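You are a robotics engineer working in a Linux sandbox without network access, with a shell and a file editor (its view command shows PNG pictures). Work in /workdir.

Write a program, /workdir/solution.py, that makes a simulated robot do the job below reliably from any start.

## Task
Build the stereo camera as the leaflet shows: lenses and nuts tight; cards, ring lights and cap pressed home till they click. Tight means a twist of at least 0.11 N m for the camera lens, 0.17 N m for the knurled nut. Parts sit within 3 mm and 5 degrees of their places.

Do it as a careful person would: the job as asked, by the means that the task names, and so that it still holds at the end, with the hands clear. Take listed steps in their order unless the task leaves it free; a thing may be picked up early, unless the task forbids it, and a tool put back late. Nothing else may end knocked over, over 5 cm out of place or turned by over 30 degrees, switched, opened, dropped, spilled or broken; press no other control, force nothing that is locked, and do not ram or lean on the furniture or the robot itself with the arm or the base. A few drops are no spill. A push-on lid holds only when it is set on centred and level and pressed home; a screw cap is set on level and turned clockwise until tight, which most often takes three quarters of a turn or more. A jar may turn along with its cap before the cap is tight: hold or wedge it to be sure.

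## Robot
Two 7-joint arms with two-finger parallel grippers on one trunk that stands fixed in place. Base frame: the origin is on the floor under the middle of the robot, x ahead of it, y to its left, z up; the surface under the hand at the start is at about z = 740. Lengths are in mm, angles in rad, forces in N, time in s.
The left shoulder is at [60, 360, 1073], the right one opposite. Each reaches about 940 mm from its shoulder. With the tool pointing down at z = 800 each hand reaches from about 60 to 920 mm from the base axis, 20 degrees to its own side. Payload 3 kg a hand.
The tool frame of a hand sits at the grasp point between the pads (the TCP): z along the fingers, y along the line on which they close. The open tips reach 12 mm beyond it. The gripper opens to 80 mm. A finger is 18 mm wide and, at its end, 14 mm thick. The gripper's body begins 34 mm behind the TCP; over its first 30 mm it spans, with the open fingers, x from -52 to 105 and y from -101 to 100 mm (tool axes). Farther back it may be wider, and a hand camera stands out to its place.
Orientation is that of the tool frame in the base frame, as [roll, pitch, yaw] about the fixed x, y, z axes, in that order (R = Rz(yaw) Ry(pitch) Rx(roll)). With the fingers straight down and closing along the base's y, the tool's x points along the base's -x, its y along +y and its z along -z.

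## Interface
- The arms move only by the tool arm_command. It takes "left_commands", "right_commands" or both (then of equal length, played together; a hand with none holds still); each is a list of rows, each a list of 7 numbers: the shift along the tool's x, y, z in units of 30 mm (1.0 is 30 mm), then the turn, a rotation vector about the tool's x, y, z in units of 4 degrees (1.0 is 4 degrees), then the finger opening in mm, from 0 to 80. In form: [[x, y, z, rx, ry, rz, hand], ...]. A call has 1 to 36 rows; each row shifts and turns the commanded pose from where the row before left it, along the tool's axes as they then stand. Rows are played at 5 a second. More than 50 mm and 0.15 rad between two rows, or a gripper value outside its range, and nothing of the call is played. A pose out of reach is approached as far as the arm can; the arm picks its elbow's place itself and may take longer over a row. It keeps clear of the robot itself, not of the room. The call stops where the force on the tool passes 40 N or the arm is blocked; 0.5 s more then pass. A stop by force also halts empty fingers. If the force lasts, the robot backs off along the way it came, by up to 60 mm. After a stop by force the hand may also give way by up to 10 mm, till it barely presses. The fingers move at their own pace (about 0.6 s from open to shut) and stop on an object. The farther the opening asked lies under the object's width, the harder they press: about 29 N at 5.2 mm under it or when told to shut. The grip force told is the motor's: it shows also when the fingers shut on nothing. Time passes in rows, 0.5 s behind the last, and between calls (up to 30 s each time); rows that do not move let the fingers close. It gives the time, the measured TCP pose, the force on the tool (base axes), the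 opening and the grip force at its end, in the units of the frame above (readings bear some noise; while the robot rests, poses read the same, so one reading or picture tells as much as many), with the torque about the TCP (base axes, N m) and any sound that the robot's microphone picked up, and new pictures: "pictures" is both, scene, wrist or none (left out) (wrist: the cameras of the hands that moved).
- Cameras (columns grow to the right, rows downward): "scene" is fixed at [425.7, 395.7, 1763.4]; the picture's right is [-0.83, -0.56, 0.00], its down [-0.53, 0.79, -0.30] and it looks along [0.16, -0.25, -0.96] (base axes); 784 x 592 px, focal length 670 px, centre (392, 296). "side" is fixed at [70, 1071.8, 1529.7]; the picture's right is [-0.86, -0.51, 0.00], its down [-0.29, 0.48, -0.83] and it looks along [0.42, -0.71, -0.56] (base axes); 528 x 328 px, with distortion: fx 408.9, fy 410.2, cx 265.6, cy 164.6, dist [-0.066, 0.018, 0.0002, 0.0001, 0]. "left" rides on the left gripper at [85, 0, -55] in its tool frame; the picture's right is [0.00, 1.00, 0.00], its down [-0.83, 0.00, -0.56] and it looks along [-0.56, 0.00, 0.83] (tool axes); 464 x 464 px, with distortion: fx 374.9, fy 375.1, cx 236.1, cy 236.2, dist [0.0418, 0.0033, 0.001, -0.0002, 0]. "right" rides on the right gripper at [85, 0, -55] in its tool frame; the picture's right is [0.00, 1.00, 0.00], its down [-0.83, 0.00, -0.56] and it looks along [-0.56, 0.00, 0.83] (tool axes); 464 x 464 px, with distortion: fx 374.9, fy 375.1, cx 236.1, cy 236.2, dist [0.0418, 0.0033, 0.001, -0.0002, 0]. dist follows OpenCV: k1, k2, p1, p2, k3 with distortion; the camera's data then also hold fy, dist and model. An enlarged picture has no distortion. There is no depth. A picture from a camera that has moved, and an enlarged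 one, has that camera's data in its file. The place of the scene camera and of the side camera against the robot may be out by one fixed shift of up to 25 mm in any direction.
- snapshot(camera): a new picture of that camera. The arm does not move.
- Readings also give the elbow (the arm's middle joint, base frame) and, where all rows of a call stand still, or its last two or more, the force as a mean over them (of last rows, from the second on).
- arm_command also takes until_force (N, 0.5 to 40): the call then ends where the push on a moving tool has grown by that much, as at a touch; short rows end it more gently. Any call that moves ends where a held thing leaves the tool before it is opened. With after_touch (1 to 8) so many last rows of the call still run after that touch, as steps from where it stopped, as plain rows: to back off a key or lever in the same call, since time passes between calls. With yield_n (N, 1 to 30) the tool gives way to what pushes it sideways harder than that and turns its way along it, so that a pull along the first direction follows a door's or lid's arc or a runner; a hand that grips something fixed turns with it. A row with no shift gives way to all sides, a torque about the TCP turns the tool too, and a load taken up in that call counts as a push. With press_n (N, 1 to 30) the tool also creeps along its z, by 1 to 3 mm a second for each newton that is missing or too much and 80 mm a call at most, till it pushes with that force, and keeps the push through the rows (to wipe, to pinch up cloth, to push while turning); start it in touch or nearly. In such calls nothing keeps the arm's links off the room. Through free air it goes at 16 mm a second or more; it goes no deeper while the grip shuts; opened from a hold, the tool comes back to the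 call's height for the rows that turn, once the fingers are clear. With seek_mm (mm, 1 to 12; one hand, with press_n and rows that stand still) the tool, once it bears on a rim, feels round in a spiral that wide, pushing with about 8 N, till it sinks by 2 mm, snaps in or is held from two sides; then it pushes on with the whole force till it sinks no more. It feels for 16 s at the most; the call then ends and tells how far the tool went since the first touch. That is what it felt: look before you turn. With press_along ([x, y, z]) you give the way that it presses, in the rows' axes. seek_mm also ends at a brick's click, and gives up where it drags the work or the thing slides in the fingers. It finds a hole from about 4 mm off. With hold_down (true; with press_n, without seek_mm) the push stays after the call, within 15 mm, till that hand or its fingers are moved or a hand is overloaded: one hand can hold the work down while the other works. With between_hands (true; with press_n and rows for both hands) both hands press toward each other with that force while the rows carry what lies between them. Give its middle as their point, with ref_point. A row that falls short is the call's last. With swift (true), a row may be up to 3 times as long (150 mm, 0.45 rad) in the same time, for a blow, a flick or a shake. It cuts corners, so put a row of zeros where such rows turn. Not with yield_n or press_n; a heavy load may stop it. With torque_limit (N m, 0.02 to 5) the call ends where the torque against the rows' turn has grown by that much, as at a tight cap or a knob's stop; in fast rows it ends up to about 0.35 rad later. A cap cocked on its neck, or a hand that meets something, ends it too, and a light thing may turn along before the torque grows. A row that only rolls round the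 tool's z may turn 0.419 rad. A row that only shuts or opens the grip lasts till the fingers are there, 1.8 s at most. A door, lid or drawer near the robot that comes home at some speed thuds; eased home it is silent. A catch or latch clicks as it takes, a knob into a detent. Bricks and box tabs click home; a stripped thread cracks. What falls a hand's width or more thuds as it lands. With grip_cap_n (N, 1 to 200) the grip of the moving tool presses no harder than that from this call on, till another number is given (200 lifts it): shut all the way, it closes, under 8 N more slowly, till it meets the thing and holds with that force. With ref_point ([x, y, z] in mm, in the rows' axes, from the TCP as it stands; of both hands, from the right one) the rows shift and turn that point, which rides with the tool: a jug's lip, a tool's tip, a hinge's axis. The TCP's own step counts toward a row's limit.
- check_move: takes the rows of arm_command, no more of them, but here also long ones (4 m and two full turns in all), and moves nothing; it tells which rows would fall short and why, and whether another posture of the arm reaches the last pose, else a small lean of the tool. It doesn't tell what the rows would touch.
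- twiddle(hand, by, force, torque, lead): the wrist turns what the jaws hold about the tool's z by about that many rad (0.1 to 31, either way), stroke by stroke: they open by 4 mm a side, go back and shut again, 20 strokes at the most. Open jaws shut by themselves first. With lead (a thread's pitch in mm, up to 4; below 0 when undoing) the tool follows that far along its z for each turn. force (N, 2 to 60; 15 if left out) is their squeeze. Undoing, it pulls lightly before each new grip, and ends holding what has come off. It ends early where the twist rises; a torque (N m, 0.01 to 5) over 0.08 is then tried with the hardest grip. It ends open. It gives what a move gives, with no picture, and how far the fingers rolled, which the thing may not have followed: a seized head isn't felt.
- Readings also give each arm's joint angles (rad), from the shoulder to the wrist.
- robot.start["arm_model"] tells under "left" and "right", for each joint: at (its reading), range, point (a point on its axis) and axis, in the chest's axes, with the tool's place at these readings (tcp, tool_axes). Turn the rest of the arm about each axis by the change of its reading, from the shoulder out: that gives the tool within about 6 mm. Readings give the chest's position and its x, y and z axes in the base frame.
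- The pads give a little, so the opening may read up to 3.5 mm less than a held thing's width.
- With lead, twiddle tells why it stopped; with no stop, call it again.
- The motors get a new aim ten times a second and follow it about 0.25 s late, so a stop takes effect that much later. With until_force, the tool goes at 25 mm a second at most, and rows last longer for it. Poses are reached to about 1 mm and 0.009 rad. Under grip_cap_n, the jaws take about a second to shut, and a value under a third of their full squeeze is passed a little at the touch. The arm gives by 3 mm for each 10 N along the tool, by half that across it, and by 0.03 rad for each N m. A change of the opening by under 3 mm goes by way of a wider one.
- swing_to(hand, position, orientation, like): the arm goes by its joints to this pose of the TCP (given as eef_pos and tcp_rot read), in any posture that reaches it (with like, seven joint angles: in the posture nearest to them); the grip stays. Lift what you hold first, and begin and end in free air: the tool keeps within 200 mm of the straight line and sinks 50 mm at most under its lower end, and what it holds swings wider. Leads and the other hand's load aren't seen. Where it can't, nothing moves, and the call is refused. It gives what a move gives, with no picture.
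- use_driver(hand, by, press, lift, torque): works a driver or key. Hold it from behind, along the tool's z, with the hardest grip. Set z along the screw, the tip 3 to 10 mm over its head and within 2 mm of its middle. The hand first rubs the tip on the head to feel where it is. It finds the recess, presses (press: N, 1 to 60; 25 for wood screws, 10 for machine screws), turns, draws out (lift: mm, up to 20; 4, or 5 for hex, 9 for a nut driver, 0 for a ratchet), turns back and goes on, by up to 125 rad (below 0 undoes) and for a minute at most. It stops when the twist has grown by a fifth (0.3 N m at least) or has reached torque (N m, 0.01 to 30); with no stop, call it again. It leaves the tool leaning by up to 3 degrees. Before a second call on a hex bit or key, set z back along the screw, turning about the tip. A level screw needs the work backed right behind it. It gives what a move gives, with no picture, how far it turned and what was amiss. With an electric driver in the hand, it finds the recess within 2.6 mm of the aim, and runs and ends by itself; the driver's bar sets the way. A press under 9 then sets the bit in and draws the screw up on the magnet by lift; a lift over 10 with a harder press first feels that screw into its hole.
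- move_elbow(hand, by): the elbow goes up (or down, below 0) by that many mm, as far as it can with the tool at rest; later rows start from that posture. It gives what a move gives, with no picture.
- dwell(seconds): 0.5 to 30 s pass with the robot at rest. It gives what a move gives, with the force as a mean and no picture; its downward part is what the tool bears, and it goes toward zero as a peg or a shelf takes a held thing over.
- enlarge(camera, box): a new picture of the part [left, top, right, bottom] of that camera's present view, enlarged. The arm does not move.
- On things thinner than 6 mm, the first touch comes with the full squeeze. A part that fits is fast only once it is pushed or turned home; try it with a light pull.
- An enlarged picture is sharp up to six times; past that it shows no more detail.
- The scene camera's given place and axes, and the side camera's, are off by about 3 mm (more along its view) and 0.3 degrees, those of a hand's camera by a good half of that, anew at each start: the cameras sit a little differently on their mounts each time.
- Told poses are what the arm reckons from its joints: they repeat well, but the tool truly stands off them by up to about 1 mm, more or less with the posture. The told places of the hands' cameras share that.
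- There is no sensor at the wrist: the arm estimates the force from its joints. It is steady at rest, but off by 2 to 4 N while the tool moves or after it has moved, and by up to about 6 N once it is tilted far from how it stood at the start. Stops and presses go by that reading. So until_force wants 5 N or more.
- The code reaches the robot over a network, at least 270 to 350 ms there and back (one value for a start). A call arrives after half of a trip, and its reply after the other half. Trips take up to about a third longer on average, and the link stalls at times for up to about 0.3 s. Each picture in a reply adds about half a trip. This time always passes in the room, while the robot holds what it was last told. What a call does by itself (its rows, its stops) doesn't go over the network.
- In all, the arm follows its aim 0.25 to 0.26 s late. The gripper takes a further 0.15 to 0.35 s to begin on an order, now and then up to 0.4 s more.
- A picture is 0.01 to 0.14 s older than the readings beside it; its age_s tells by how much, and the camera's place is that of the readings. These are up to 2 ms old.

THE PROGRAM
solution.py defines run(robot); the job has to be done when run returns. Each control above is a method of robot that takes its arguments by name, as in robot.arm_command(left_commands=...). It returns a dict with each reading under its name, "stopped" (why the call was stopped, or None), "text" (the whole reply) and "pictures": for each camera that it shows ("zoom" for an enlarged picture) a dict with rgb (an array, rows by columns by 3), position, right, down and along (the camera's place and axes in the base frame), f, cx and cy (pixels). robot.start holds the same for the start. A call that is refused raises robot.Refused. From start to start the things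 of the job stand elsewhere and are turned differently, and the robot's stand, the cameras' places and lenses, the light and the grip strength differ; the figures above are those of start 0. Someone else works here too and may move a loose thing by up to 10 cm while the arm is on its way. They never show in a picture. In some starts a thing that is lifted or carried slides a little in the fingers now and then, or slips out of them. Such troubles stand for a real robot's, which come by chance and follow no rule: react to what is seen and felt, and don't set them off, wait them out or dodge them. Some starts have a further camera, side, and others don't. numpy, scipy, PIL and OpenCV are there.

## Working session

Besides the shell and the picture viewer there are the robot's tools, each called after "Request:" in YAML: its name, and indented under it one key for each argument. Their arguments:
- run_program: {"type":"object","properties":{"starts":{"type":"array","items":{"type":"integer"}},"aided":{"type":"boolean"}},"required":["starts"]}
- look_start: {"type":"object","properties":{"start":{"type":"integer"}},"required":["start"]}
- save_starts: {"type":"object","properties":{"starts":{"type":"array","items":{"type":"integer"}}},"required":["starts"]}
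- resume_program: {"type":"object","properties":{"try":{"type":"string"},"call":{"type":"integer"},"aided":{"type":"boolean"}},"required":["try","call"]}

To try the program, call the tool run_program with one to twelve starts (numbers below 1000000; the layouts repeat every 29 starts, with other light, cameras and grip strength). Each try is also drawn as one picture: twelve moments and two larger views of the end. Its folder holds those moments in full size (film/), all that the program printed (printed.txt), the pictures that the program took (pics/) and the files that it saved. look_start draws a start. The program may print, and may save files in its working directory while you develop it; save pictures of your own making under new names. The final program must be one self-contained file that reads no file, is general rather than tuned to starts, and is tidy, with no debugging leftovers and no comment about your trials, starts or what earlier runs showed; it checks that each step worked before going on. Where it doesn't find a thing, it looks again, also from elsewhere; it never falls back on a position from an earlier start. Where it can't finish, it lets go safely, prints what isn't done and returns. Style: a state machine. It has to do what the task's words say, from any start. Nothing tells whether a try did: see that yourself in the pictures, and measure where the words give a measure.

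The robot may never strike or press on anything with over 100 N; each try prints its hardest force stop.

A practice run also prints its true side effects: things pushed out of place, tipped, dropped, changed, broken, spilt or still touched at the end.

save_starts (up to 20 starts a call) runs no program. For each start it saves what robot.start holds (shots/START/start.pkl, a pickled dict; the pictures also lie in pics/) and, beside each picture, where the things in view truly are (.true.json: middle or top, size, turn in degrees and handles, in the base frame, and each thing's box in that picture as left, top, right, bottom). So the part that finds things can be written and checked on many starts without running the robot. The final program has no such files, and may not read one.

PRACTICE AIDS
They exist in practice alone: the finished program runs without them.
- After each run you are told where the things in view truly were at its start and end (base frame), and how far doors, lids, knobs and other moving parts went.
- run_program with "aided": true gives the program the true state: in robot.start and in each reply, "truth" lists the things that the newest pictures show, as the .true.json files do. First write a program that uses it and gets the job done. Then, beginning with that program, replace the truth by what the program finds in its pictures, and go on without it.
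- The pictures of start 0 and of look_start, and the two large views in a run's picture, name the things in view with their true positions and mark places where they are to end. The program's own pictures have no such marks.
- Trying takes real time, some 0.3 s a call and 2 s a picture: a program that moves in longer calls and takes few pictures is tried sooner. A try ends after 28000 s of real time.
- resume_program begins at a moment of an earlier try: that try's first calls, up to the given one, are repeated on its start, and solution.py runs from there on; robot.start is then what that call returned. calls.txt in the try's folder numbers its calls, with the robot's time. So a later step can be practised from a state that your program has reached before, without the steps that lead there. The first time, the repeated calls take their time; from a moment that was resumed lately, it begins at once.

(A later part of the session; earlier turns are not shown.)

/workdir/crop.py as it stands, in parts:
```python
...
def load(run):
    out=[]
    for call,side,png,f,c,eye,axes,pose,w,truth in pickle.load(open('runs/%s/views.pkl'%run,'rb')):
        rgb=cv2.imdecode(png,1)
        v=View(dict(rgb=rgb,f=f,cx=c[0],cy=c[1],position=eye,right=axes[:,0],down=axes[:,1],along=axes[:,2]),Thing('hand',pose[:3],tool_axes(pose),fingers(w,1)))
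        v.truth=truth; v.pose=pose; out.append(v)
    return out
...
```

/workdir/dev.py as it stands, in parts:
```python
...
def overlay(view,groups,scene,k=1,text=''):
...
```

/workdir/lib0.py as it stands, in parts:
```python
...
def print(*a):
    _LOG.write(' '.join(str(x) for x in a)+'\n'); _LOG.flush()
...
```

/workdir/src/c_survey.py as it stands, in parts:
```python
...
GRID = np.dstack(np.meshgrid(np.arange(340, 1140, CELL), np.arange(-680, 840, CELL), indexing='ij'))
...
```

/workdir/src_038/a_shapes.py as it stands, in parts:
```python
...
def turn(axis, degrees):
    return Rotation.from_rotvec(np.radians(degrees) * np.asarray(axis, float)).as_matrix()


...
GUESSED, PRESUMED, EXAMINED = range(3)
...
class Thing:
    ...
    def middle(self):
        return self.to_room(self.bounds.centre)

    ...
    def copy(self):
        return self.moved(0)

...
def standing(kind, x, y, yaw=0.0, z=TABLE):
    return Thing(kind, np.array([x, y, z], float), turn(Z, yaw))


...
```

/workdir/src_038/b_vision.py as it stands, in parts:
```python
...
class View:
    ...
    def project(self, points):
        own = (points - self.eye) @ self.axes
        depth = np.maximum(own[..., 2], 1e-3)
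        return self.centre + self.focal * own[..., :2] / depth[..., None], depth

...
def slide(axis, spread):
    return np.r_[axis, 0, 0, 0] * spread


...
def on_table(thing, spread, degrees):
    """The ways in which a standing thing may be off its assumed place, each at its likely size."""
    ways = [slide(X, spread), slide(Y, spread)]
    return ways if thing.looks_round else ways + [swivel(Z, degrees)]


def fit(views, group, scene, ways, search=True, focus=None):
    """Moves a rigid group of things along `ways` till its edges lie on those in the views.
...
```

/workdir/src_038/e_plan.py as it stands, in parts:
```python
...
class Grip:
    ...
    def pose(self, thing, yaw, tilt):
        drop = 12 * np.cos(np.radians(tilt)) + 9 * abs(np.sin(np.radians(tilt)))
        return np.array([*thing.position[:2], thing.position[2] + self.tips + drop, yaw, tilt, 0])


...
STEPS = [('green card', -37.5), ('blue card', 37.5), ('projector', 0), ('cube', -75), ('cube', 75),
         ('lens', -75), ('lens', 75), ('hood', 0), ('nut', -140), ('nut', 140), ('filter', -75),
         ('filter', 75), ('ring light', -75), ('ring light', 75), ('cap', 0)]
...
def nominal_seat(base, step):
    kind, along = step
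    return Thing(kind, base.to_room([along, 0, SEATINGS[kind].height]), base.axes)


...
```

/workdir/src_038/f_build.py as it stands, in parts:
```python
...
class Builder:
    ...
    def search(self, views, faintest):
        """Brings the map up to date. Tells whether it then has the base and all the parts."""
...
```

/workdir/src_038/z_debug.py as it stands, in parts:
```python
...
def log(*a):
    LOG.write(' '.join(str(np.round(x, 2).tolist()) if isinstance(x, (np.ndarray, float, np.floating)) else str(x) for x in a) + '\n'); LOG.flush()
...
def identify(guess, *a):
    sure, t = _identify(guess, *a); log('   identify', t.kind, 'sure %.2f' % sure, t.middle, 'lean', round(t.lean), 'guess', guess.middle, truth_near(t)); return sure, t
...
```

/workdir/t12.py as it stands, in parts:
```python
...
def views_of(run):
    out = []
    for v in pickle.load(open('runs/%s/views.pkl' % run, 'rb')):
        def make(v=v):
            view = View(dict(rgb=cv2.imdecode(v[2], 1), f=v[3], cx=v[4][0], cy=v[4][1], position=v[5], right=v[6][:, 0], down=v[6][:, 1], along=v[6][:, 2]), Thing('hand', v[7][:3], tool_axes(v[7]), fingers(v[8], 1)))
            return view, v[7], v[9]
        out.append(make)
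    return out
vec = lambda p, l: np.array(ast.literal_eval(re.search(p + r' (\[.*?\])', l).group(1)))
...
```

```bash
cd /workdir; export OMP_NUM_THREADS=1; grep -n "'nut'" src/a_shapes.py; sed -n '/^class Edges/,/^def best_fit/p' src/b_vision.py; cat > t37.py <<'EOF'
from t12 import *
V=views_of('039_start147')
views=[V[k]()[0] for k in (63,64,65)]
base=standing('base',704,86,-89.3); scene=[base]+[nominal_seat(base,s) for s in STEPS[:9]]
guess=standing('nut',564,31,0); guess.certainty=GUESSED
sure,t=identify(guess,views,scene,np.ones(GRID.shape[:2],bool))
print(sure,t.middle,t.lean,t.axes[:,2])
print(fit(views,[t.copy()],scene,[slide(X,.1)],False))
ims=[]
for v in views:
    print(fit([v],[t.copy()],scene,[slide(X,.01)],False), end=' ')
    c=t.copy(); print(fit([v],[c],scene,on_table(c,2,4),False), c.middle-t.middle)
    im=overlay(v,[t],scene,6); p=(v.project(t.middle[None])[0][0]*6).astype(int)
    ims.append(im[p[1]-240:p[1]+240,p[0]-240:p[0]+240])
cv2.imwrite('v/a.png',np.hstack(ims))
EOF
python t37.py
```

```text
167:    'nut': [tube('grey', 15.5, 0, 4), tube('grey', 24.4, 4, 16), tube('black', 6.5, -0.1, 16.1)],
class Edges:
    """The edges that a group of things should show in a view, and the picture across them.

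    For each edge point, `strength` tells how much the picture looks like the expected change of
    colour at each of the offsets `across` (mm); `pull` is the way in the room that offsets count.
    """

    def __init__(self, view, group, scene, reach, focus=None):
        scale = view.focal / max(np.linalg.norm(group[0].middle - view.eye), 30)
        step = max(1.5 if max(t.bounds.half[0] for t in group) < 60 else 2.5, 2.5 / scale)
        found = [(thing.to_room(p), t @ thing.axes.T) for thing in group for solid in thing.solids
                 for p, t in [solid.edges(thing.to_own(view.eye), step)]]
        points, tangents = (np.vstack(part) for part in zip(*found))
        pixels, depth = view.project(points)
        keep = view.inside(pixels, 4) & (depth > 15)
        points, tangents, pixels, depth = points[keep], tangents[keep], pixels[keep], depth[keep]
        along = unit(view.project(points + 0.1 * tangents)[0] - pixels)
        normal, per_mm = along[:, ::-1] * [1, -1], view.focal / depth[:, None]
        things = group + [thing for thing in scene if thing not in group]
        gap = normal * np.maximum(0.4 * per_mm, 0.7)
        colour, seen = view.render(np.vstack([pixels - gap, pixels + gap]), things)
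        colour, seen = colour.reshape(2, -1), seen.reshape(2, -1)
        keep = ((colour[0] != colour[1]) & (colour != COLOURS.index('hand')).all(0)
                & (np.abs(seen.min(0) - depth) < 2 + 3 / per_mm[:, 0]))
        self.points, pixels, normal, per_mm = points[keep], pixels[keep], normal[keep], per_mm[keep]
        self.pull = np.c_[normal, -((pixels - view.centre) * normal).sum(1) / view.focal]
        self.pull = self.pull @ view.axes.T
        self.weight = np.ones(len(self.points))
        if focus is not None:
            self.weight /= 1 + ((self.points - focus) ** 2).sum(1) / 60 ** 2
        self.tolerance = max(0.5, 1.0 / scale)
        pitch = self.tolerance / 3
        count = int(reach / pitch) + 2
        self.across = np.arange(-count, count + 1) * pitch
        self.strength = np.zeros((0, len(self.across)))
        if len(self.points):
            change = TONES[colour[1, keep]] - TONES[colour[0, keep]]
            offsets = np.arange(-count - 4, count + 5) * pitch
            path = pixels[:, None] + (normal * per_mm)[:, None] * offsets[:, None]
            self.strength = self._steps(view, path.astype(np.float32), change)

    @staticmethod
    def _steps(view, path, change):
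        """Steps in colour along each path. Hue counts more than brightness, which shadows alter."""
        change = unit(change) * np.minimum(np.linalg.norm(change, axis=1, keepdims=True), 0.9)
        key = change - 0.85 * change.mean(1, keepdims=True)
        key /= np.maximum((key * change).sum(1, keepdims=True), 0.05)
        tones = cv2.remap(view.tones, path[..., 0], path[..., 1], cv2.INTER_LINEAR,
                          borderMode=cv2.BORDER_REPLICATE)
        level = (tones * key[:, None].astype(np.float32)).sum(2)
        kernel = np.array([[-1, -2, -2, -1.5, 0, 1.5, 2, 2, 1]], np.float32) / 5.5
        return np.maximum(cv2.filter2D(level, -1, kernel)[:, 4:-4], 0)

    def slopes(self, pivot):
        """How each edge point's offset changes with a shift and a turn about `pivot`."""
        return np.c_[self.pull, np.cross(self.points - pivot, self.pull)]

    def nearest(self, spread):
        """For each edge point, the offset of the best step near it and how much it counts."""
        rows = np.arange(len(self.points))
        padded = np.pad(self.strength, ((0, 0), (1, 1)), constant_values=np.inf)
        peaks = (self.strength >= padded[:, :-2]) & (self.strength > padded[:, 2:])
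        merit = peaks * np.minimum(self.strength, 0.8) * np.exp(-0.5 * (self.across / spread) ** 2)
        best = np.clip(merit.argmax(1), 1, len(self.across) - 2)
        before, peak, after = (self.strength[rows, best + k] for k in (-1, 0, 1))
        curvature = np.maximum(2 * peak - before - after, 1e-6)
        fraction = np.clip(0.5 * (after - before) / curvature, -1, 1)
        offset = self.across[best] + fraction * (self.across[1] - self.across[0])
        return offset, self.weight * peaks[rows, best] * np.clip((peak - 0.1) / 0.3, 0, 1)


def solve(slopes, offsets, weights, tolerance, stiffness, pulled=0.0):
    """Robust least squares, with a spring of `stiffness` that pulls the answer to `pulled`."""
    answer = np.zeros(slopes.shape[1])
    for width in (4, 2, 1, 1):
        share = weights / (1 + ((offsets - slopes @ answer) / (width * tolerance)) ** 2)
        answer = np.linalg.solve((slopes.T * share) @ slopes + np.diag(stiffness),
                                 (slopes.T * share) @ offsets + stiffness * pulled)
    return answer


def slide(axis, spread):
    return np.r_[axis, 0, 0, 0] * spread


def swivel(axis, degrees):
    return np.r_[0, 0, 0, axis] * np.radians(degrees)


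def on_table(thing, spread, degrees):
    """The ways in which a standing thing may be off its assumed place, each at its likely size."""
    ways = [slide(X, spread), slide(Y, spread)]
    return ways if thing.looks_round else ways + [swivel(Z, degrees)]


def fit(views, group, scene, ways, search=True, focus=None):
    """Moves a rigid group of things along `ways` till its edges lie on those in the views.

    Returns the share of edge points that then match, and how many there are.
    """
    ways = np.array(ways).T
    pivot = group[0].middle if focus is None else focus
    size = np.linalg.norm(group[0].bounds.half)
    extent = np.linalg.norm(ways[:3], axis=0) + size * np.linalg.norm(ways[3:], axis=0)
    moved, score, count = np.zeros(ways.shape[1]), 0.0, 0
    for stage in range(0 if search else 1, 4):
        reach = 2.2 * np.linalg.norm(extent[:3]) if stage == 0 else 3.0
        edges = [Edges(view, group, scene, reach, focus) for view in views]
        edges = [e for e in edges if len(e.points)]
        count = sum(len(e.points) for e in edges)
        if count < 8:
            return 0.0, count
        slopes = [e.slopes(pivot) @ ways for e in edges]
        tolerance = np.mean([e.tolerance for e in edges])
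        if stage == 0:
            step = best_on_grid(edges, slopes, extent)
        else:
            offsets, weights = (np.concatenate(part) for part in zip(
                *(e.nearest(tolerance * (3 if stage == 1 else 1.5)) for e in edges)))
            step = solve(np.vstack(slopes), offsets, weights, tolerance,
                         np.full(len(moved), 2.0), -moved)
            close = np.abs(offsets - np.vstack(slopes) @ step) < 1.3 * tolerance
            score = (weights * close).sum() / sum(e.weight.sum() for e in edges)
        moved += step
        for thing in group:
            thing.shift(ways @ step, pivot)
        pivot = pivot + (ways @ step)[:3]
    return score, count


def best_fit(views, group, scene, trials, focus=None):
0.5028428353494526 [566.08324503  27.2916571  752.14687253] 90.0 [7.22922384e-03 9.99973869e-01 2.28856163e-17]
(np.float64(0.4513022889855063), 223)
(np.float64(0.3131299455029269), 84) (np.float64(0.42241616088098716), 84) [0.60348345 0.73318327 0.        ]
(np.float64(0.6147031272913135), 86) (np.float64(0.6320407336489076), 84) [ 0.08220946 -0.44274835  0.        ]
(np.float64(0.39800773926501004), 53) (np.float64(0.30422021691107526), 53) [-0.65610972  0.33835166  0.        ]
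```

View /workdir/v/a.png

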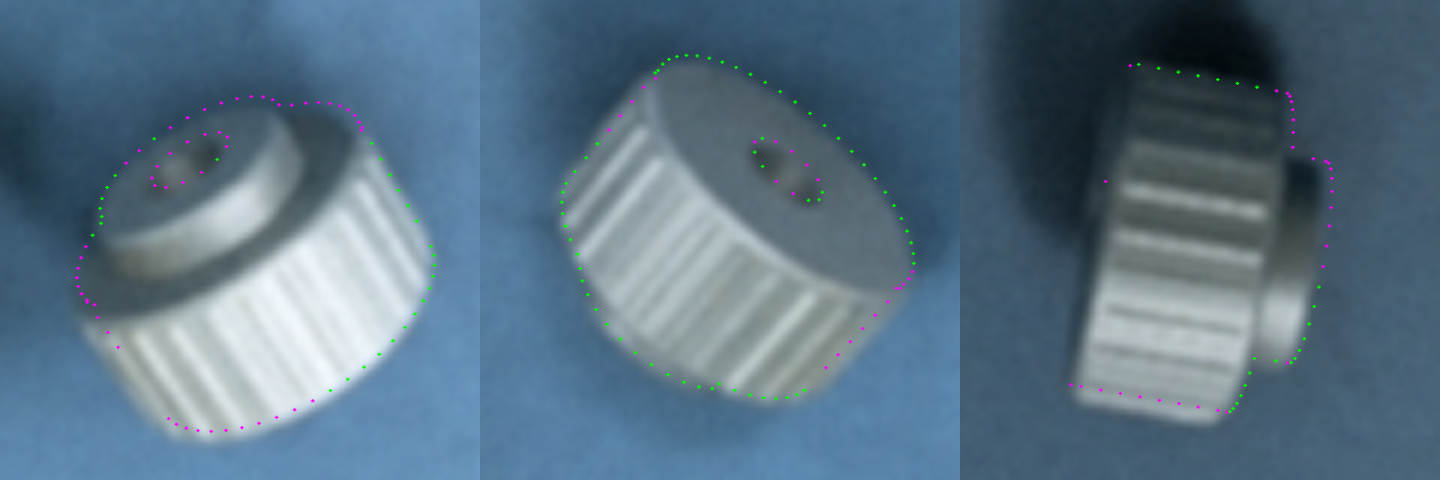

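```bash
cd /workdir; export OMP_NUM_THREADS=1; python - <<'EOF'
import json,glob
f=glob.glob('shots/*/pics/*scene*.true.json')[0]
for t in json.load(open(f)) if isinstance(json.load(open(f)),list) else json.load(open(f)).values():
    print(t) if 'nut' in str(t) else None
EOF
cat > t38.py <<'EOF'
import re, glob, ast, numpy as np
S={}; A={}
for f in sorted(glob.glob('runs/03[1-9]_*/log.txt')+glob.glob('runs/04*/log.txt')):
    L=open(f).read().split('\n'); plan=''
    for i,l in enumerate(L):
        if l.startswith('   plan'): plan=l
        if l.startswith('== carry'):
            sc=[]; j=i+1
            while j<len(L) and not L[j].startswith('=='):
                m=re.match(r'      fit best_fit (.*?) 1 score (\S+) n (\d+)',L[j])
                if m and m.group(1) in plan: sc.append((float(m.group(2)),int(m.group(3)))); kind=m.group(1)
                j+=1
            if sc:
                k=j
                while k<len(L) and not L[k].startswith(('!!','== tick','== put_down')): k+=1
                S.setdefault(kind,[]).append((max(sc),f.split('/')[1],i+1,'step' if ' step ' in plan else 'other', L[min(k,len(L)-1)][:60]))
        m=re.match(r'      fit approach (.*?) 1 score (\S+) n (\d+)',l)
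        if m: A.setdefault(m.group(1),[]).append((float(m.group(2)),int(m.group(3)),f.split('/')[1],i+1,L[i+1][:14]))
for k,v in S.items():
    v.sort(); print(k,len(v),np.percentile([x[0][0] for x in v],[1,5,25,50]).round(2))
    for x in v[:8]:
        if x[0][0]<0.5: print('    ',*x)
print()
for k,v in A.items():
    v.sort(); print(k,len(v),np.percentile([x[0] for x in v],[1,5,25,50]).round(2))
    for x in v:
        if 0.2<x[0]<0.5: print('    ',*x)
EOF
python t38.py
```

```text
[{'name': 'camera base', 'centre': [591.0, 198.0, 752.0], 'size': [320.0, 75.0, 25.0], 'yaw': -96.0, 'tilt': 0, 'foot_top_z': [740.0, 765.0], 'box': [323, 240, 438, 432]}, {'name': 'camera cube', 'centre': [864.0, 449.0, 759.0], 'size': [30.0, 30.0, 38.0], 'yaw': 157.0, 'tilt': 0, 'foot_top_z': [740.0, 778.0], 'box': [439, 126, 458, 151]}, {'name': 'camera cube', 'centre': [725.0, 677.0, 759.0], 'size': [30.0, 30.0, 38.0], 'yaw': -170.0, 'tilt': 0, 'foot_top_z': [740.0, 778.0], 'box': [309, 58, 333, 86]}, {'name': 'pattern projector', 'centre': [493.0, 385.0, 771.0], 'size': [24.0, 34.0, 62.0], 'yaw': 2.0, 'tilt': 0, 'foot_top_z': [740.0, 802.0], 'box': [263, 246, 288, 277]}, {'name': 'camera hood', 'centre': [843.0, 155.0, 782.0], 'size': [310.0, 54.0, 84.0], 'yaw': 85.0, 'tilt': 0, 'foot_top_z': [740.0, 824.0], 'box': [472, 204, 576, 375]}, {'name': 'lens filter', 'centre': [730.0, 53.0, 747.0], 'size': [34.0, 34.0, 14.0], 'yaw': 167.0, 'tilt': 0, 'foot_top_z': [740.0, 754.0], 'box': [484, 359, 506, 381]}, {'name': 'lens filter', 'centre': [764.0, 169.0, 747.0], 'size': [34.0, 34.0, 14.0], 'yaw': -10.0, 'tilt': 0, 'foot_top_z': [740.0, 754.0], 'box': [467, 290, 488, 311]}, {'name': 'image card', 'centre': [725.0, 460.0, 769.0], 'size': [10.0, 38.0, 48.0], 'yaw': -90.0, 'tilt': 0, 'foot_top_z':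 [745.0, 793.0], 'box': [365, 152, 387, 175]}, {'name': 'power card', 'centre': [725.0, 520.0, 769.0], 'size': [10.0, 38.0, 48.0], 'yaw': -90.0, 'tilt': 0, 'foot_top_z': [745.0, 793.0], 'box': [349, 124, 372, 147]}, {'name': 'camera lens', 'centre': [549.0, -56.0, 755.0], 'size': [30.0, 30.0, 31.0], 'yaw': -124.0, 'tilt': 0, 'foot_top_z': [740.0, 771.0], 'box': [421, 475, 441, 496]}, {'name': 'camera lens', 'centre': [545.0, -132.0, 755.0], 'size': [30.0, 30.0, 31.0], 'yaw': -147.0, 'tilt': 0, 'foot_top_z': [740.0, 771.0], 'box': [442, 521, 463, 544]}, {'name': 'knurled nut', 'centre': [617.0, 564.0, 748.0], 'size': [25.0, 25.0, 16.0], 'yaw': 39.0, 'tilt': 0, 'foot_top_z': [740.0, 756.0], 'box': [289, 141, 304, 156]}, {'name': 'ring light', 'centre': [488.0, 155.0, 749.0], 'size': [54.0, 54.0, 18.0], 'yaw': -101.0, 'tilt': 0, 'foot_top_z': [740.0, 758.0], 'box': [318, 368, 352, 402]}, {'name': 'knurled nut', 'centre': [684.0, 357.0, 748.0], 'size': [25.0, 25.0, 16.0], 'yaw': -124.0, 'tilt': 0, 'foot_top_z': [740.0, 756.0], 'box': [376, 220, 391, 236]}, {'name': 'ring light', 'centre': [478.0, 19.0, 749.0], 'size': [54.0, 54.0, 18.0], 'yaw': -121.0, 'tilt': 0, 'foot_top_z': [740.0, 758.0], 'box': [351, 446, 385, 482]}, {'name': 'projector cap', 'centre': [640.0, -150.0, 747.0], 'size': [30.0, 30.0, 15.0], 'yaw': -90.0, 'tilt': 0, 'foot_top_z': [740.0, 755.0], 'box': [500, 501, 521, 522]}]
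green card 73 [0.79 0.9  0.99 1.  ]
blue card 72 [0.93 0.96 0.97 0.99]
projector 73 [0.89 0.96 0.99 1.  ]
cube 148 [0.88 0.89 0.91 0.93]
lens 167 [0.56 0.59 0.64 0.7 ]
     (0.4, 138) 036_start107 501 step == put_down 491.4 5
hood 127 [0.26 0.85 0.91 0.95]
     (0.17, 58) 039_start143 353 step == put_down 462.2 7
     (0.18, 64) 039_start143 332 step !! set_down Setback the hood does not go in 
nut 206 [0.25 0.34 0.51 0.6 ]
     (0.21, 73) 037_start127 516 step == tick_off 836.8 9
     (0.22, 66) 031_start243 540 step == tick_off 885.3 9
     (0.25, 31) 031_start240 426 step == tick_off 758.2 9
     (0.25, 32) 036_start115 438 step !! set_down Setback the nut does not go in 
     (0.26, 32) 038_start142 474 step == tick_off 838.5 9
     (0.31, 53) 039_start152 502 step == tick_off 834.5 9
     (0.31, 55) 031_start236 477 step == tick_off 809.8 9
     (0.32, 54) 038_start140 505 step == tick_off 853.2 9
filter 137 [0.83 0.88 0.92 0.96]
ring light 135 [0.64 0.73 0.8  0.86]
cap 70 [0.81 0.87 0.96 1.  ]
base 3 [0.88 0.88 0.9  0.91]

green card 81 [0.61 0.84 0.97 0.99]
blue card 73 [0.74 0.95 0.97 0.98]
     0.47 118 036_start112 183 == choose 224.
projector 96 [0.71 0.8  0.91 0.96]
cube 178 [0.35 0.71 0.9  0.92]
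     0.46 299 037_start121 209    check left 
     0.48 300 037_start121 194 == choose 169.
lens 195 [0.05 0.62 0.84 0.94]
     0.49 92 035_start55 299 == choose 271.
hood 154 [0.56 0.66 0.77 0.82]
nut 213 [0.72 0.75 0.85 0.89]
     0.43 59 037_start120 555 == grasp 760.6
filter 146 [0.68 0.8  0.87 0.91]
ring light 143 [0.83 0.88 0.93 0.96]
cap 73 [0.73 0.91 0.94 0.98]
base 6 [0.82 0.82 0.84 0.92]
```

```bash
cd /workdir; sed -n '/^def best_fit/,$p' src/b_vision.py; sed -n '/^class Move/,/^class Ground/p' src/e_plan.py | head -120
```

```text
def best_fit(views, group, scene, trials, focus=None):
    """Fits copies of a group, once for each trial: a twist to start from, the ways, a handicap."""
    results = []
    for twist, ways, handicap in trials:
        copies = [thing.copy() for thing in group]
        for thing in copies:
            thing.shift(twist + np.zeros(6), group[0].position)
        score, count = fit(views, copies, scene, ways, True, focus)
        results.append((score * min(1.0, count / 25) - handicap, copies))
    return max(results, key=lambda result: result[0])


def best_on_grid(edges, slopes, extent):
    """Tries the first three ways on a grid of twice their likely size; gives the best step."""
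    ticks = [np.linspace(-2, 2, 2 * int(np.clip(2 * e / 1.2, 1, 8)) + 1) for e in extent[:3]]
    grid = np.array(list(product(*ticks)))
    cell = max(e * (t[1] - t[0]) for e, t in zip(extent, ticks))
    merit = np.zeros(len(grid))
    for e, slope in zip(edges, slopes):
        pitch, some = e.across[1] - e.across[0], slice(None, None, len(e.points) // 250 + 1)
        kernel = np.ones((1, 2 * int(cell / pitch / 2) + 1), np.uint8)
        strength = cv2.dilate(np.minimum(e.strength[some], 0.6), kernel)
        index = np.rint((slope[some, :len(ticks)] @ grid.T - e.across[0]) / pitch).astype(int)
        merit += e.weight[some] @ np.take_along_axis(strength, index.clip(0, len(e.across) - 1), 1)
    best = grid[(merit * (1 - 0.01 * (grid ** 2).sum(1))).argmax()]
    return np.r_[best, np.zeros(len(extent) - len(best))]


def calibrate(views, base, scene):
    """How a hand camera is off its told place, from views of the base at several wrist turns."""
    spread = np.r_[[2.0] * 3, [0.004] * 3]
    total, scores = np.zeros(6), []
    for stage in range(5):
        slopes, offsets, weights, scores = [], [], [], []
        for view in views:
            copy = base.copy()
            others = [thing for thing in scene if thing is not base]
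            scores.append(fit([view], [copy], others, on_table(base, 4, 1), stage == 0)[0])
            edges = Edges(view, [copy], others, 3.0)
            offset, weight = edges.nearest(1.0)
            true = base.to_room(copy.to_own(edges.points))
            camera = edges.slopes(view.eye)
            slopes.append(np.c_[-camera[:, :3] @ view.axes, -camera[:, 3:] @ view.axes,
                                edges.slopes(base.position)[:, [0, 1, 5]]])
            offsets.append(offset + ((edges.points - true) * edges.pull).sum(1))
            weights.append(weight)
        step = solve(np.vstack(slopes), np.concatenate(offsets), np.concatenate(weights), 0.7,
                     np.r_[8 / spread ** 2, 1e-3, 1e-3, 1], np.r_[-total, 0, 0, 0])
        total += step[:6]
        base.shift(np.r_[step[6:8], 0, 0, 0, step[8]], base.position)
        for view in views:
            view.remount(step[:6])
    misfit = [np.average(np.abs(o), weights=w + 1e-9) for o, w in zip(offsets, weights) if len(o)]
    return total, min(scores), max(misfit, default=np.inf)
class Move:
    """One arm takes a part to a target: a seat in the camera, or a free place on the table."""
    arm: Arm
    width: float
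    part: Thing
    pick: np.ndarray
    target: Thing
    place: np.ndarray
    cost: float
    is_step: bool = False
    is_tumble: bool = False     # the part is put down as planned and left to settle
    is_resumed: bool = False    # the part is in its seat already
    is_drag: bool = False       # the whole camera slides along with the part
    retries: int = 0

    @property
    def squeeze(self):
        return FIRM if self.part.is_long or self.is_drag else SNUG if self.part.lean > 4 else GENTLE

    @property
    def is_on_the_spot(self):
        return self.is_tumble and np.linalg.norm((self.place - self.pick)[:2]) < 40

    def undone(self):
        """The move that takes the part back to where it came from."""
        return Move(self.arm, self.width, self.part, self.place, self.part, self.pick, 0,
                    is_tumble=self.part.lean > 4, retries=MOST_RETRIES)


def cheapest(moves):
    return min(filter(None, moves), key=lambda move: move.cost, default=None)


# A part that lies on its side or upside down is taken with the hand tilted one way and put down
# with it tilted the other way. That turns it by a quarter, less a little that it falls by itself.

PICK_TILTS = (-38, -34, -30, -22, -12, 0, 12, 24, 36, 46, 51, 56, 62)
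FALLS = (0, 4.5, 9)
RIMS = {'green card': 0, 'blue card': 0, 'projector': 5, 'cube': 11, 'lens': 7, 'nut': 5,
        'filter': 14, 'ring light': 24, 'cap': 12}      # how far from its axis both ends are solid


@dataclass
class Pinch:
    """Two opposite sides of a part that the pads can close on, as the part lies."""
    width: float
    closing: np.ndarray
    face: np.ndarray            # the direction of a face that lies between these sides
    touch: np.ndarray           # points, midway between the sides, where they can be touched
    centre: np.ndarray
    wall: tuple = (0, 0, 0)     # the direction of a face at the centre that bars the fingers


@dataclass
class Turning:
    """A way to take a part as it lies, and the tilt at which to put it down with `up` on top."""
    arm: Arm
    width: float
    pick: np.ndarray
    tilt: float
    up: np.ndarray              # in the part's axes
    cost: float


def quarters(up):
    """How many quarter turns a part with this side up is from standing."""
    return round(1 - up[2])


def pinches(part):
    along, body = part.axes[:, 2], part.body
    level = unit(np.cross(along, Z)) if 1 < part.lean < 179 else part.axes[:, 0]
    steps = np.linspace(-1, 1, 17)[:, None]
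    centre = part.to_room(body.centre)
    spine = centre + steps * body.half[2] * along
    if body.is_round:
        for angle in range(0, 180, 15):
            yield Pinch(2 * body.half[0], turn(along, angle) @ level, along, spine, centre)
    else:
        for k in (0, 1):
            touch = spine + steps[:, None] * body.half[1 - k] * part.axes[:, 1 - k]
            yield Pinch(2 * body.half[k], part.axes[:, k], along, touch.reshape(-1, 3), centre)
    if part.kind in RIMS:
        up = top_face(part)
        rim = part.middle + RIMS[part.kind] * up
        yield Pinch(2 * part.bounds.half[2], along, up, rim + 2.5 * steps * up, rim)
    if part.kind == 'hood':
        is_lying = bool(part.lean > 45)
        for x, width in [(0, 22.0)] + [(-75, 41.8), (75, 41.8)] * is_lying:
            collar, foot = part.to_room([[x, 0, 81], [x, 0, 78.1]])
            touch, centre = collar + 3 * steps * along, foot + (2 if is_lying else 0.7) * Z
            yield Pinch(width, part.axes[:, 0], along, touch, centre, wall=along)
        for flange in part.to_room([[-135, 0, 2.5], [135, 0, 2.5]]) if is_lying else ():
            yield Pinch(5.0, along, top_face(part), flange + 3 * steps * Z, flange)


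def pad_overlap(poses, touch):
    """For each pose, over what length the pads lie on the points where a part can be touched."""
    own = np.einsum('npi,nij->npj', touch - poses[:, None, :3], tool_axes(poses))
    on_pad = (np.abs(own[..., 0]) < 8.7) & (own[..., 2] > -7) & (own[..., 2] < 11.7)
    own = np.ma.array(own, mask=np.repeat(~on_pad[..., None], 3, axis=2))
    return np.linalg.norm((own.max(1) - own.min(1)).filled(0), axis=1)


class Planner:
    """Finds the next move toward getting a part into its seat."""

    def __init__(self, arms, camera, loose, fixtures, tabletop, failed):
        self.arms, self.camera, self.loose, self.fixtures = arms, camera, loose, fixtures
        self.base, self.things = camera[0], loose + camera + fixtures
        self.tabletop, self.failed = tabletop, failed
        self.inland = BARE_TABLE.elbow_room(tabletop)
        self.holds = lru_cache(16)(self._holds)

    def next_move(self, seat):
        return self.part_move(seat) or self.dragging(seat)

    def part_move(self, seat):
        """The next move with the camera standing where it is, unless the base is still bare."""
        things = self.things
```

```bash
cd /workdir; export OMP_NUM_THREADS=1; cat > t39.py <<'EOF'
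from t12 import *
import glob
rows=[]
for f in sorted(glob.glob('runs/03[6-9]_*/log.txt')):
    run=f.split('/')[1]; L=open(f).read().split('\n'); V=None
    for i,l in enumerate(L):
        if l.startswith('   plan'): plan=l
        m=re.match(r'      fit best_fit (hood|base) 1 ',l)
        if m and L[i-1].startswith('   look') and m.group(1) in plan and any(x.startswith('== carry') for x in L[i-5:i]):
            V=V or views_of(run); view,pose,_=V[int(L[i-1].split()[1])]()
            at=vec(' at',l); yaw=float(re.search(r'\] (\S+) *$',l).group(1))
            out=[]
            for off in (0,-95,-75,-55,-30,30,55,75,95):
                t=standing(m.group(1),*(at[:2]+(turn(Z,yaw)@X)[:2]*off),yaw,at[2])
                s,n=fit([view],[t],[],on_table(t,2,1)); out.append(s*min(1,n/25))
            print(run,m.group(1),plan.split()[3],plan.split()[4],round(pose[4]),np.round(out,2))
EOF
python t39.py
```

```text
036_start108 hood relocate 53.8 0 [0.98 0.02 0.03 0.09 0.21 0.92 0.73 0.47 0.44]
036_start108 hood step 53.8 0 [0.98 0.12 0.15 0.19 0.24 1.   0.71 0.6  0.49]
036_start109 hood relocate 53.8 0 [1.   0.06 0.06 0.11 0.28 1.   0.8  0.66 0.53]
036_start109 hood step 53.8 0 [0.96 0.16 0.18 0.21 0.29 1.   0.74 0.73 0.51]
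036_start110 hood relocate 53.8 18 [0.89 0.63 0.62 0.81 0.77 0.38 0.14 0.1  0.07]
036_start110 hood step 53.8 0 [1.   0.46 0.74 0.76 0.88 0.29 0.16 0.14 0.08]
036_start111 hood relocate 21.8 -26 [0.85 0.3  0.43 0.51 0.55 0.47 0.37 0.38 0.26]
036_start111 hood step 53.8 0 [0.82 0.51 0.69 0.74 1.   0.25 0.23 0.22 0.22]
036_start112 hood relocate 53.8 0 [0.98 0.55 0.56 0.8  0.95 0.27 0.16 0.07 0.08]
036_start112 hood step 53.8 0 [0.92 0.53 0.55 0.77 1.   0.3  0.23 0.18 0.13]
036_start113 hood relocate 21.8 -10 [0.96 0.39 0.3  0.52 0.68 0.71 0.53 0.42 0.4 ]
036_start113 hood step 53.8 0 [0.96 0.11 0.15 0.21 0.3  1.   0.74 0.71 0.48]
036_start114 hood step 53.8 0 [0.93 0.07 0.13 0.13 0.18 0.68 0.52 0.34 0.24]
036_start115 hood step 53.8 0 [0.88 0.49 0.69 0.7  0.98 0.33 0.24 0.21 0.21]
036_start116 hood step 53.8 0 [0.98 0.15 0.14 0.19 0.29 1.   0.72 0.67 0.51]
036_start117 hood step 53.8 0 [1.   0.08 0.14 0.18 0.23 0.8  0.69 0.6  0.42]
036_start118 hood relocate 21.8 -18 [0.94 0.33 0.36 0.45 0.7  0.65 0.42 0.35 0.33]
036_start118 hood step 53.8 0 [0.94 0.12 0.14 0.19 0.26 1.   0.77 0.61 0.52]
037_start119 hood relocate 21.8 -10 [0.95 0.32 0.37 0.46 0.63 0.63 0.53 0.44 0.41]
037_start119 hood step 53.8 0 [0.98 0.1  0.13 0.18 0.29 1.   0.79 0.58 0.52]
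037_start120 hood relocate 21.8 -18 [0.94 0.32 0.35 0.47 0.67 0.67 0.47 0.43 0.36]
037_start120 hood step 53.8 0 [0.98 0.11 0.14 0.19 0.27 1.   0.72 0.53 0.52]
037_start121 hood relocate 21.8 -18 [0.84 0.29 0.32 0.42 0.58 0.6  0.45 0.41 0.33]
037_start121 hood step 53.8 0 [0.94 0.16 0.1  0.19 0.3  1.   0.79 0.61 0.59]
037_start122 base relocate 74.8 0 [0.9  0.45 0.49 0.47 0.4  0.45 0.34 0.48 0.35]
037_start122 hood step 53.8 18 [0.81 0.07 0.12 0.18 0.43 0.8  0.75 0.63 0.55]
037_start123 hood relocate 21.8 -10 [0.88 0.37 0.45 0.49 0.62 0.6  0.44 0.36 0.29]
037_start123 hood step 53.8 0 [0.81 0.5  0.66 0.73 0.97 0.25 0.18 0.16 0.22]
037_start124 hood step 53.8 0 [0.98 0.13 0.2  0.21 0.31 1.   0.81 0.64 0.54]
037_start125 hood relocate 21.8 -10 [0.92 0.45 0.33 0.55 0.69 0.68 0.53 0.4  0.43]
037_start125 hood step 53.8 0 [0.88 0.13 0.19 0.22 0.28 1.   0.78 0.58 0.53]
037_start126 hood relocate 53.8 0 [1.   0.05 0.07 0.14 0.26 1.   0.84 0.67 0.51]
037_start126 hood step 53.8 1 [0.91 0.07 0.12 0.18 0.26 1.   0.7  0.5  0.49]
037_start127 hood relocate 21.8 -26 [0.77 0.3  0.46 0.5  0.56 0.54 0.36 0.41 0.31]
037_start127 hood step 53.8 1 [0.98 0.06 0.14 0.18 0.23 0.88 0.66 0.52 0.44]
037_start128 hood relocate 53.8 0 [0.97 0.08 0.1  0.14 0.29 0.99 0.78 0.59 0.56]
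037_start128 hood step 53.8 0 [0.92 0.11 0.14 0.19 0.41 1.   0.8  0.63 0.54]
037_start129 hood relocate 21.8 -18 [0.9  0.33 0.35 0.51 0.62 0.66 0.47 0.42 0.36]
037_start129 hood step 53.8 1 [0.97 0.13 0.17 0.21 0.3  0.9  0.77 0.63 0.49]
037_start130 hood step 53.8 0 [0.93 0.11 0.1  0.12 0.23 1.   0.75 0.69 0.49]
038_start131 hood relocate 21.8 -26 [0.76 0.29 0.41 0.38 0.55 0.56 0.47 0.45 0.32]
038_start131 hood step 53.8 0 [0.97 0.2  0.14 0.13 0.29 1.   0.78 0.59 0.56]
038_start132 hood relocate 21.8 -10 [0.94 0.28 0.42 0.48 0.6  0.55 0.52 0.43 0.37]
038_start132 hood step 53.8 0 [0.96 0.11 0.17 0.21 0.3  1.   0.77 0.64 0.5 ]
038_start133 hood relocate 53.8 0 [0.91 0.57 0.54 0.76 0.86 0.36 0.13 0.05 0.05]
038_start133 hood step 53.8 0 [0.92 0.58 0.65 0.72 0.96 0.3  0.2  0.11 0.13]
038_start134 hood relocate 53.8 0 [0.96 0.03 0.03 0.12 0.23 1.   0.75 0.63 0.48]
038_start134 hood step 53.8 0 [0.85 0.5  0.67 0.76 1.   0.3  0.19 0.12 0.2 ]
038_start135 hood step 53.8 0 [0.98 0.18 0.18 0.18 0.26 0.84 0.71 0.66 0.44]
038_start136 hood relocate 21.8 -26 [0.88 0.27 0.43 0.57 0.59 0.53 0.36 0.42 0.33]
038_start136 hood step 53.8 0 [0.99 0.53 0.65 0.74 1.   0.3  0.18 0.12 0.16]
038_start137 hood relocate 53.8 0 [0.98 0.02 0.03 0.11 0.28 1.   0.78 0.64 0.53]
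038_start137 hood step 53.8 0 [1.   0.07 0.1  0.09 0.26 1.   0.79 0.65 0.52]
038_start138 hood relocate 53.8 0 [0.98 0.02 0.03 0.09 0.22 0.96 0.74 0.57 0.49]
038_start138 hood step 53.8 0 [0.98 0.13 0.15 0.2  0.25 1.   0.73 0.72 0.49]
038_start139 hood relocate 53.8 18 [0.89 0.65 0.66 0.84 0.78 0.4  0.16 0.1  0.06]
038_start139 hood step 53.8 0 [1.   0.47 0.85 0.77 0.92 0.3  0.22 0.2  0.13]
038_start140 hood relocate 21.8 -26 [0.77 0.31 0.44 0.58 0.58 0.59 0.37 0.41 0.31]
038_start140 hood step 53.8 0 [0.94 0.07 0.06 0.13 0.26 1.   0.79 0.64 0.54]
038_start141 hood relocate 53.8 0 [0.96 0.03 0.04 0.11 0.25 0.96 0.67 0.64 0.46]
038_start141 hood step 53.8 0 [1.   0.1  0.16 0.21 0.32 1.   0.7  0.7  0.45]
038_start142 hood relocate 21.8 -10 [0.91 0.43 0.32 0.53 0.69 0.71 0.53 0.42 0.44]
038_start142 hood step 53.8 0 [0.97 0.1  0.15 0.13 0.25 1.   0.74 0.61 0.51]
039_start143 hood step 53.8 0 [0.19 0.08 0.13 0.76 0.15 0.31 0.22 0.19 0.48]
039_start143 hood step 53.8 1 [0.06 0.05 0.12 0.15 0.03 0.11 0.05 0.16 0.1 ]
039_start143 hood relocate 21.8 -10 [0.9  0.37 0.46 0.49 0.62 0.5  0.41 0.34 0.28]
039_start143 hood step 53.8 0 [0.86 0.19 0.16 0.18 0.27 0.84 0.7  0.72 0.43]
039_start143 hood step 53.8 -1 [0.24 0.   0.   0.05 0.04 0.08 0.07 0.09 0.08]
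039_start143 hood step 53.8 18 [0.88 0.06 0.03 0.12 0.37 0.77 0.86 0.6  0.62]
039_start143 hood step 53.8 18 [0.32 0.05 0.05 0.09 0.28 0.34 0.35 0.35 0.3 ]
039_start143 hood step 53.8 18 [0.86 0.68 0.65 0.76 0.79 0.43 0.17 0.12 0.11]
039_start143 hood step 53.8 18 [0.39 0.26 0.32 0.36 0.38 0.18 0.06 0.06 0.09]
039_start143 hood step 53.8 0 [0.94 0.46 0.63 0.77 0.92 0.44 0.17 0.14 0.11]
039_start144 hood step 53.8 0 [0.89 0.55 0.64 0.75 0.98 0.32 0.21 0.16 0.2 ]
039_start146 hood step 53.8 0 [1.   0.11 0.14 0.2  0.34 0.96 0.73 0.62 0.47]
039_start147 hood step 53.8 10 [0.89 0.06 0.1  0.14 0.45 0.82 0.83 0.63 0.58]
039_start148 hood relocate 21.8 -10 [0.95 0.32 0.36 0.46 0.63 0.65 0.54 0.45 0.4 ]
039_start148 hood step 53.8 0 [0.92 0.09 0.1  0.16 0.26 1.   0.77 0.58 0.52]
039_start149 hood relocate 21.8 -18 [0.95 0.32 0.35 0.47 0.68 0.73 0.47 0.41 0.36]
039_start149 hood step 53.8 0 [0.94 0.11 0.16 0.2  0.26 1.   0.71 0.7  0.48]
039_start150 hood relocate 21.8 -18 [0.89 0.31 0.35 0.45 0.59 0.63 0.45 0.43 0.34]
039_start150 hood step 53.8 0 [0.93 0.17 0.15 0.15 0.25 1.   0.74 0.66 0.49]
039_start151 base relocate 74.8 0 [0.82 0.38 0.48 0.43 0.41 0.44 0.34 0.48 0.41]
039_start151 hood step 53.8 10 [0.85 0.06 0.13 0.19 0.46 0.78 0.68 0.68 0.5 ]
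039_start152 hood relocate 21.8 -10 [0.9  0.35 0.43 0.48 0.64 0.6  0.49 0.41 0.33]
039_start152 hood step 53.8 0 [0.84 0.47 0.55 0.62 0.91 0.3  0.16 0.17 0.18]
039_start153 hood step 53.8 0 [1.   0.09 0.15 0.14 0.33 0.84 0.72 0.59 0.47]
039_start154 hood relocate 21.8 -10 [0.94 0.44 0.34 0.55 0.71 0.69 0.55 0.42 0.42]
039_start154 hood step 53.8 0 [0.97 0.11 0.14 0.19 0.29 1.   0.78 0.54 0.53]
039_start167 hood relocate 53.8 0 [0.96 0.02 0.03 0.1  0.26 1.   0.74 0.7  0.48]
039_start167 hood step 53.8 0 [0.95 0.17 0.19 0.22 0.24 0.96 0.74 0.69 0.44]
```

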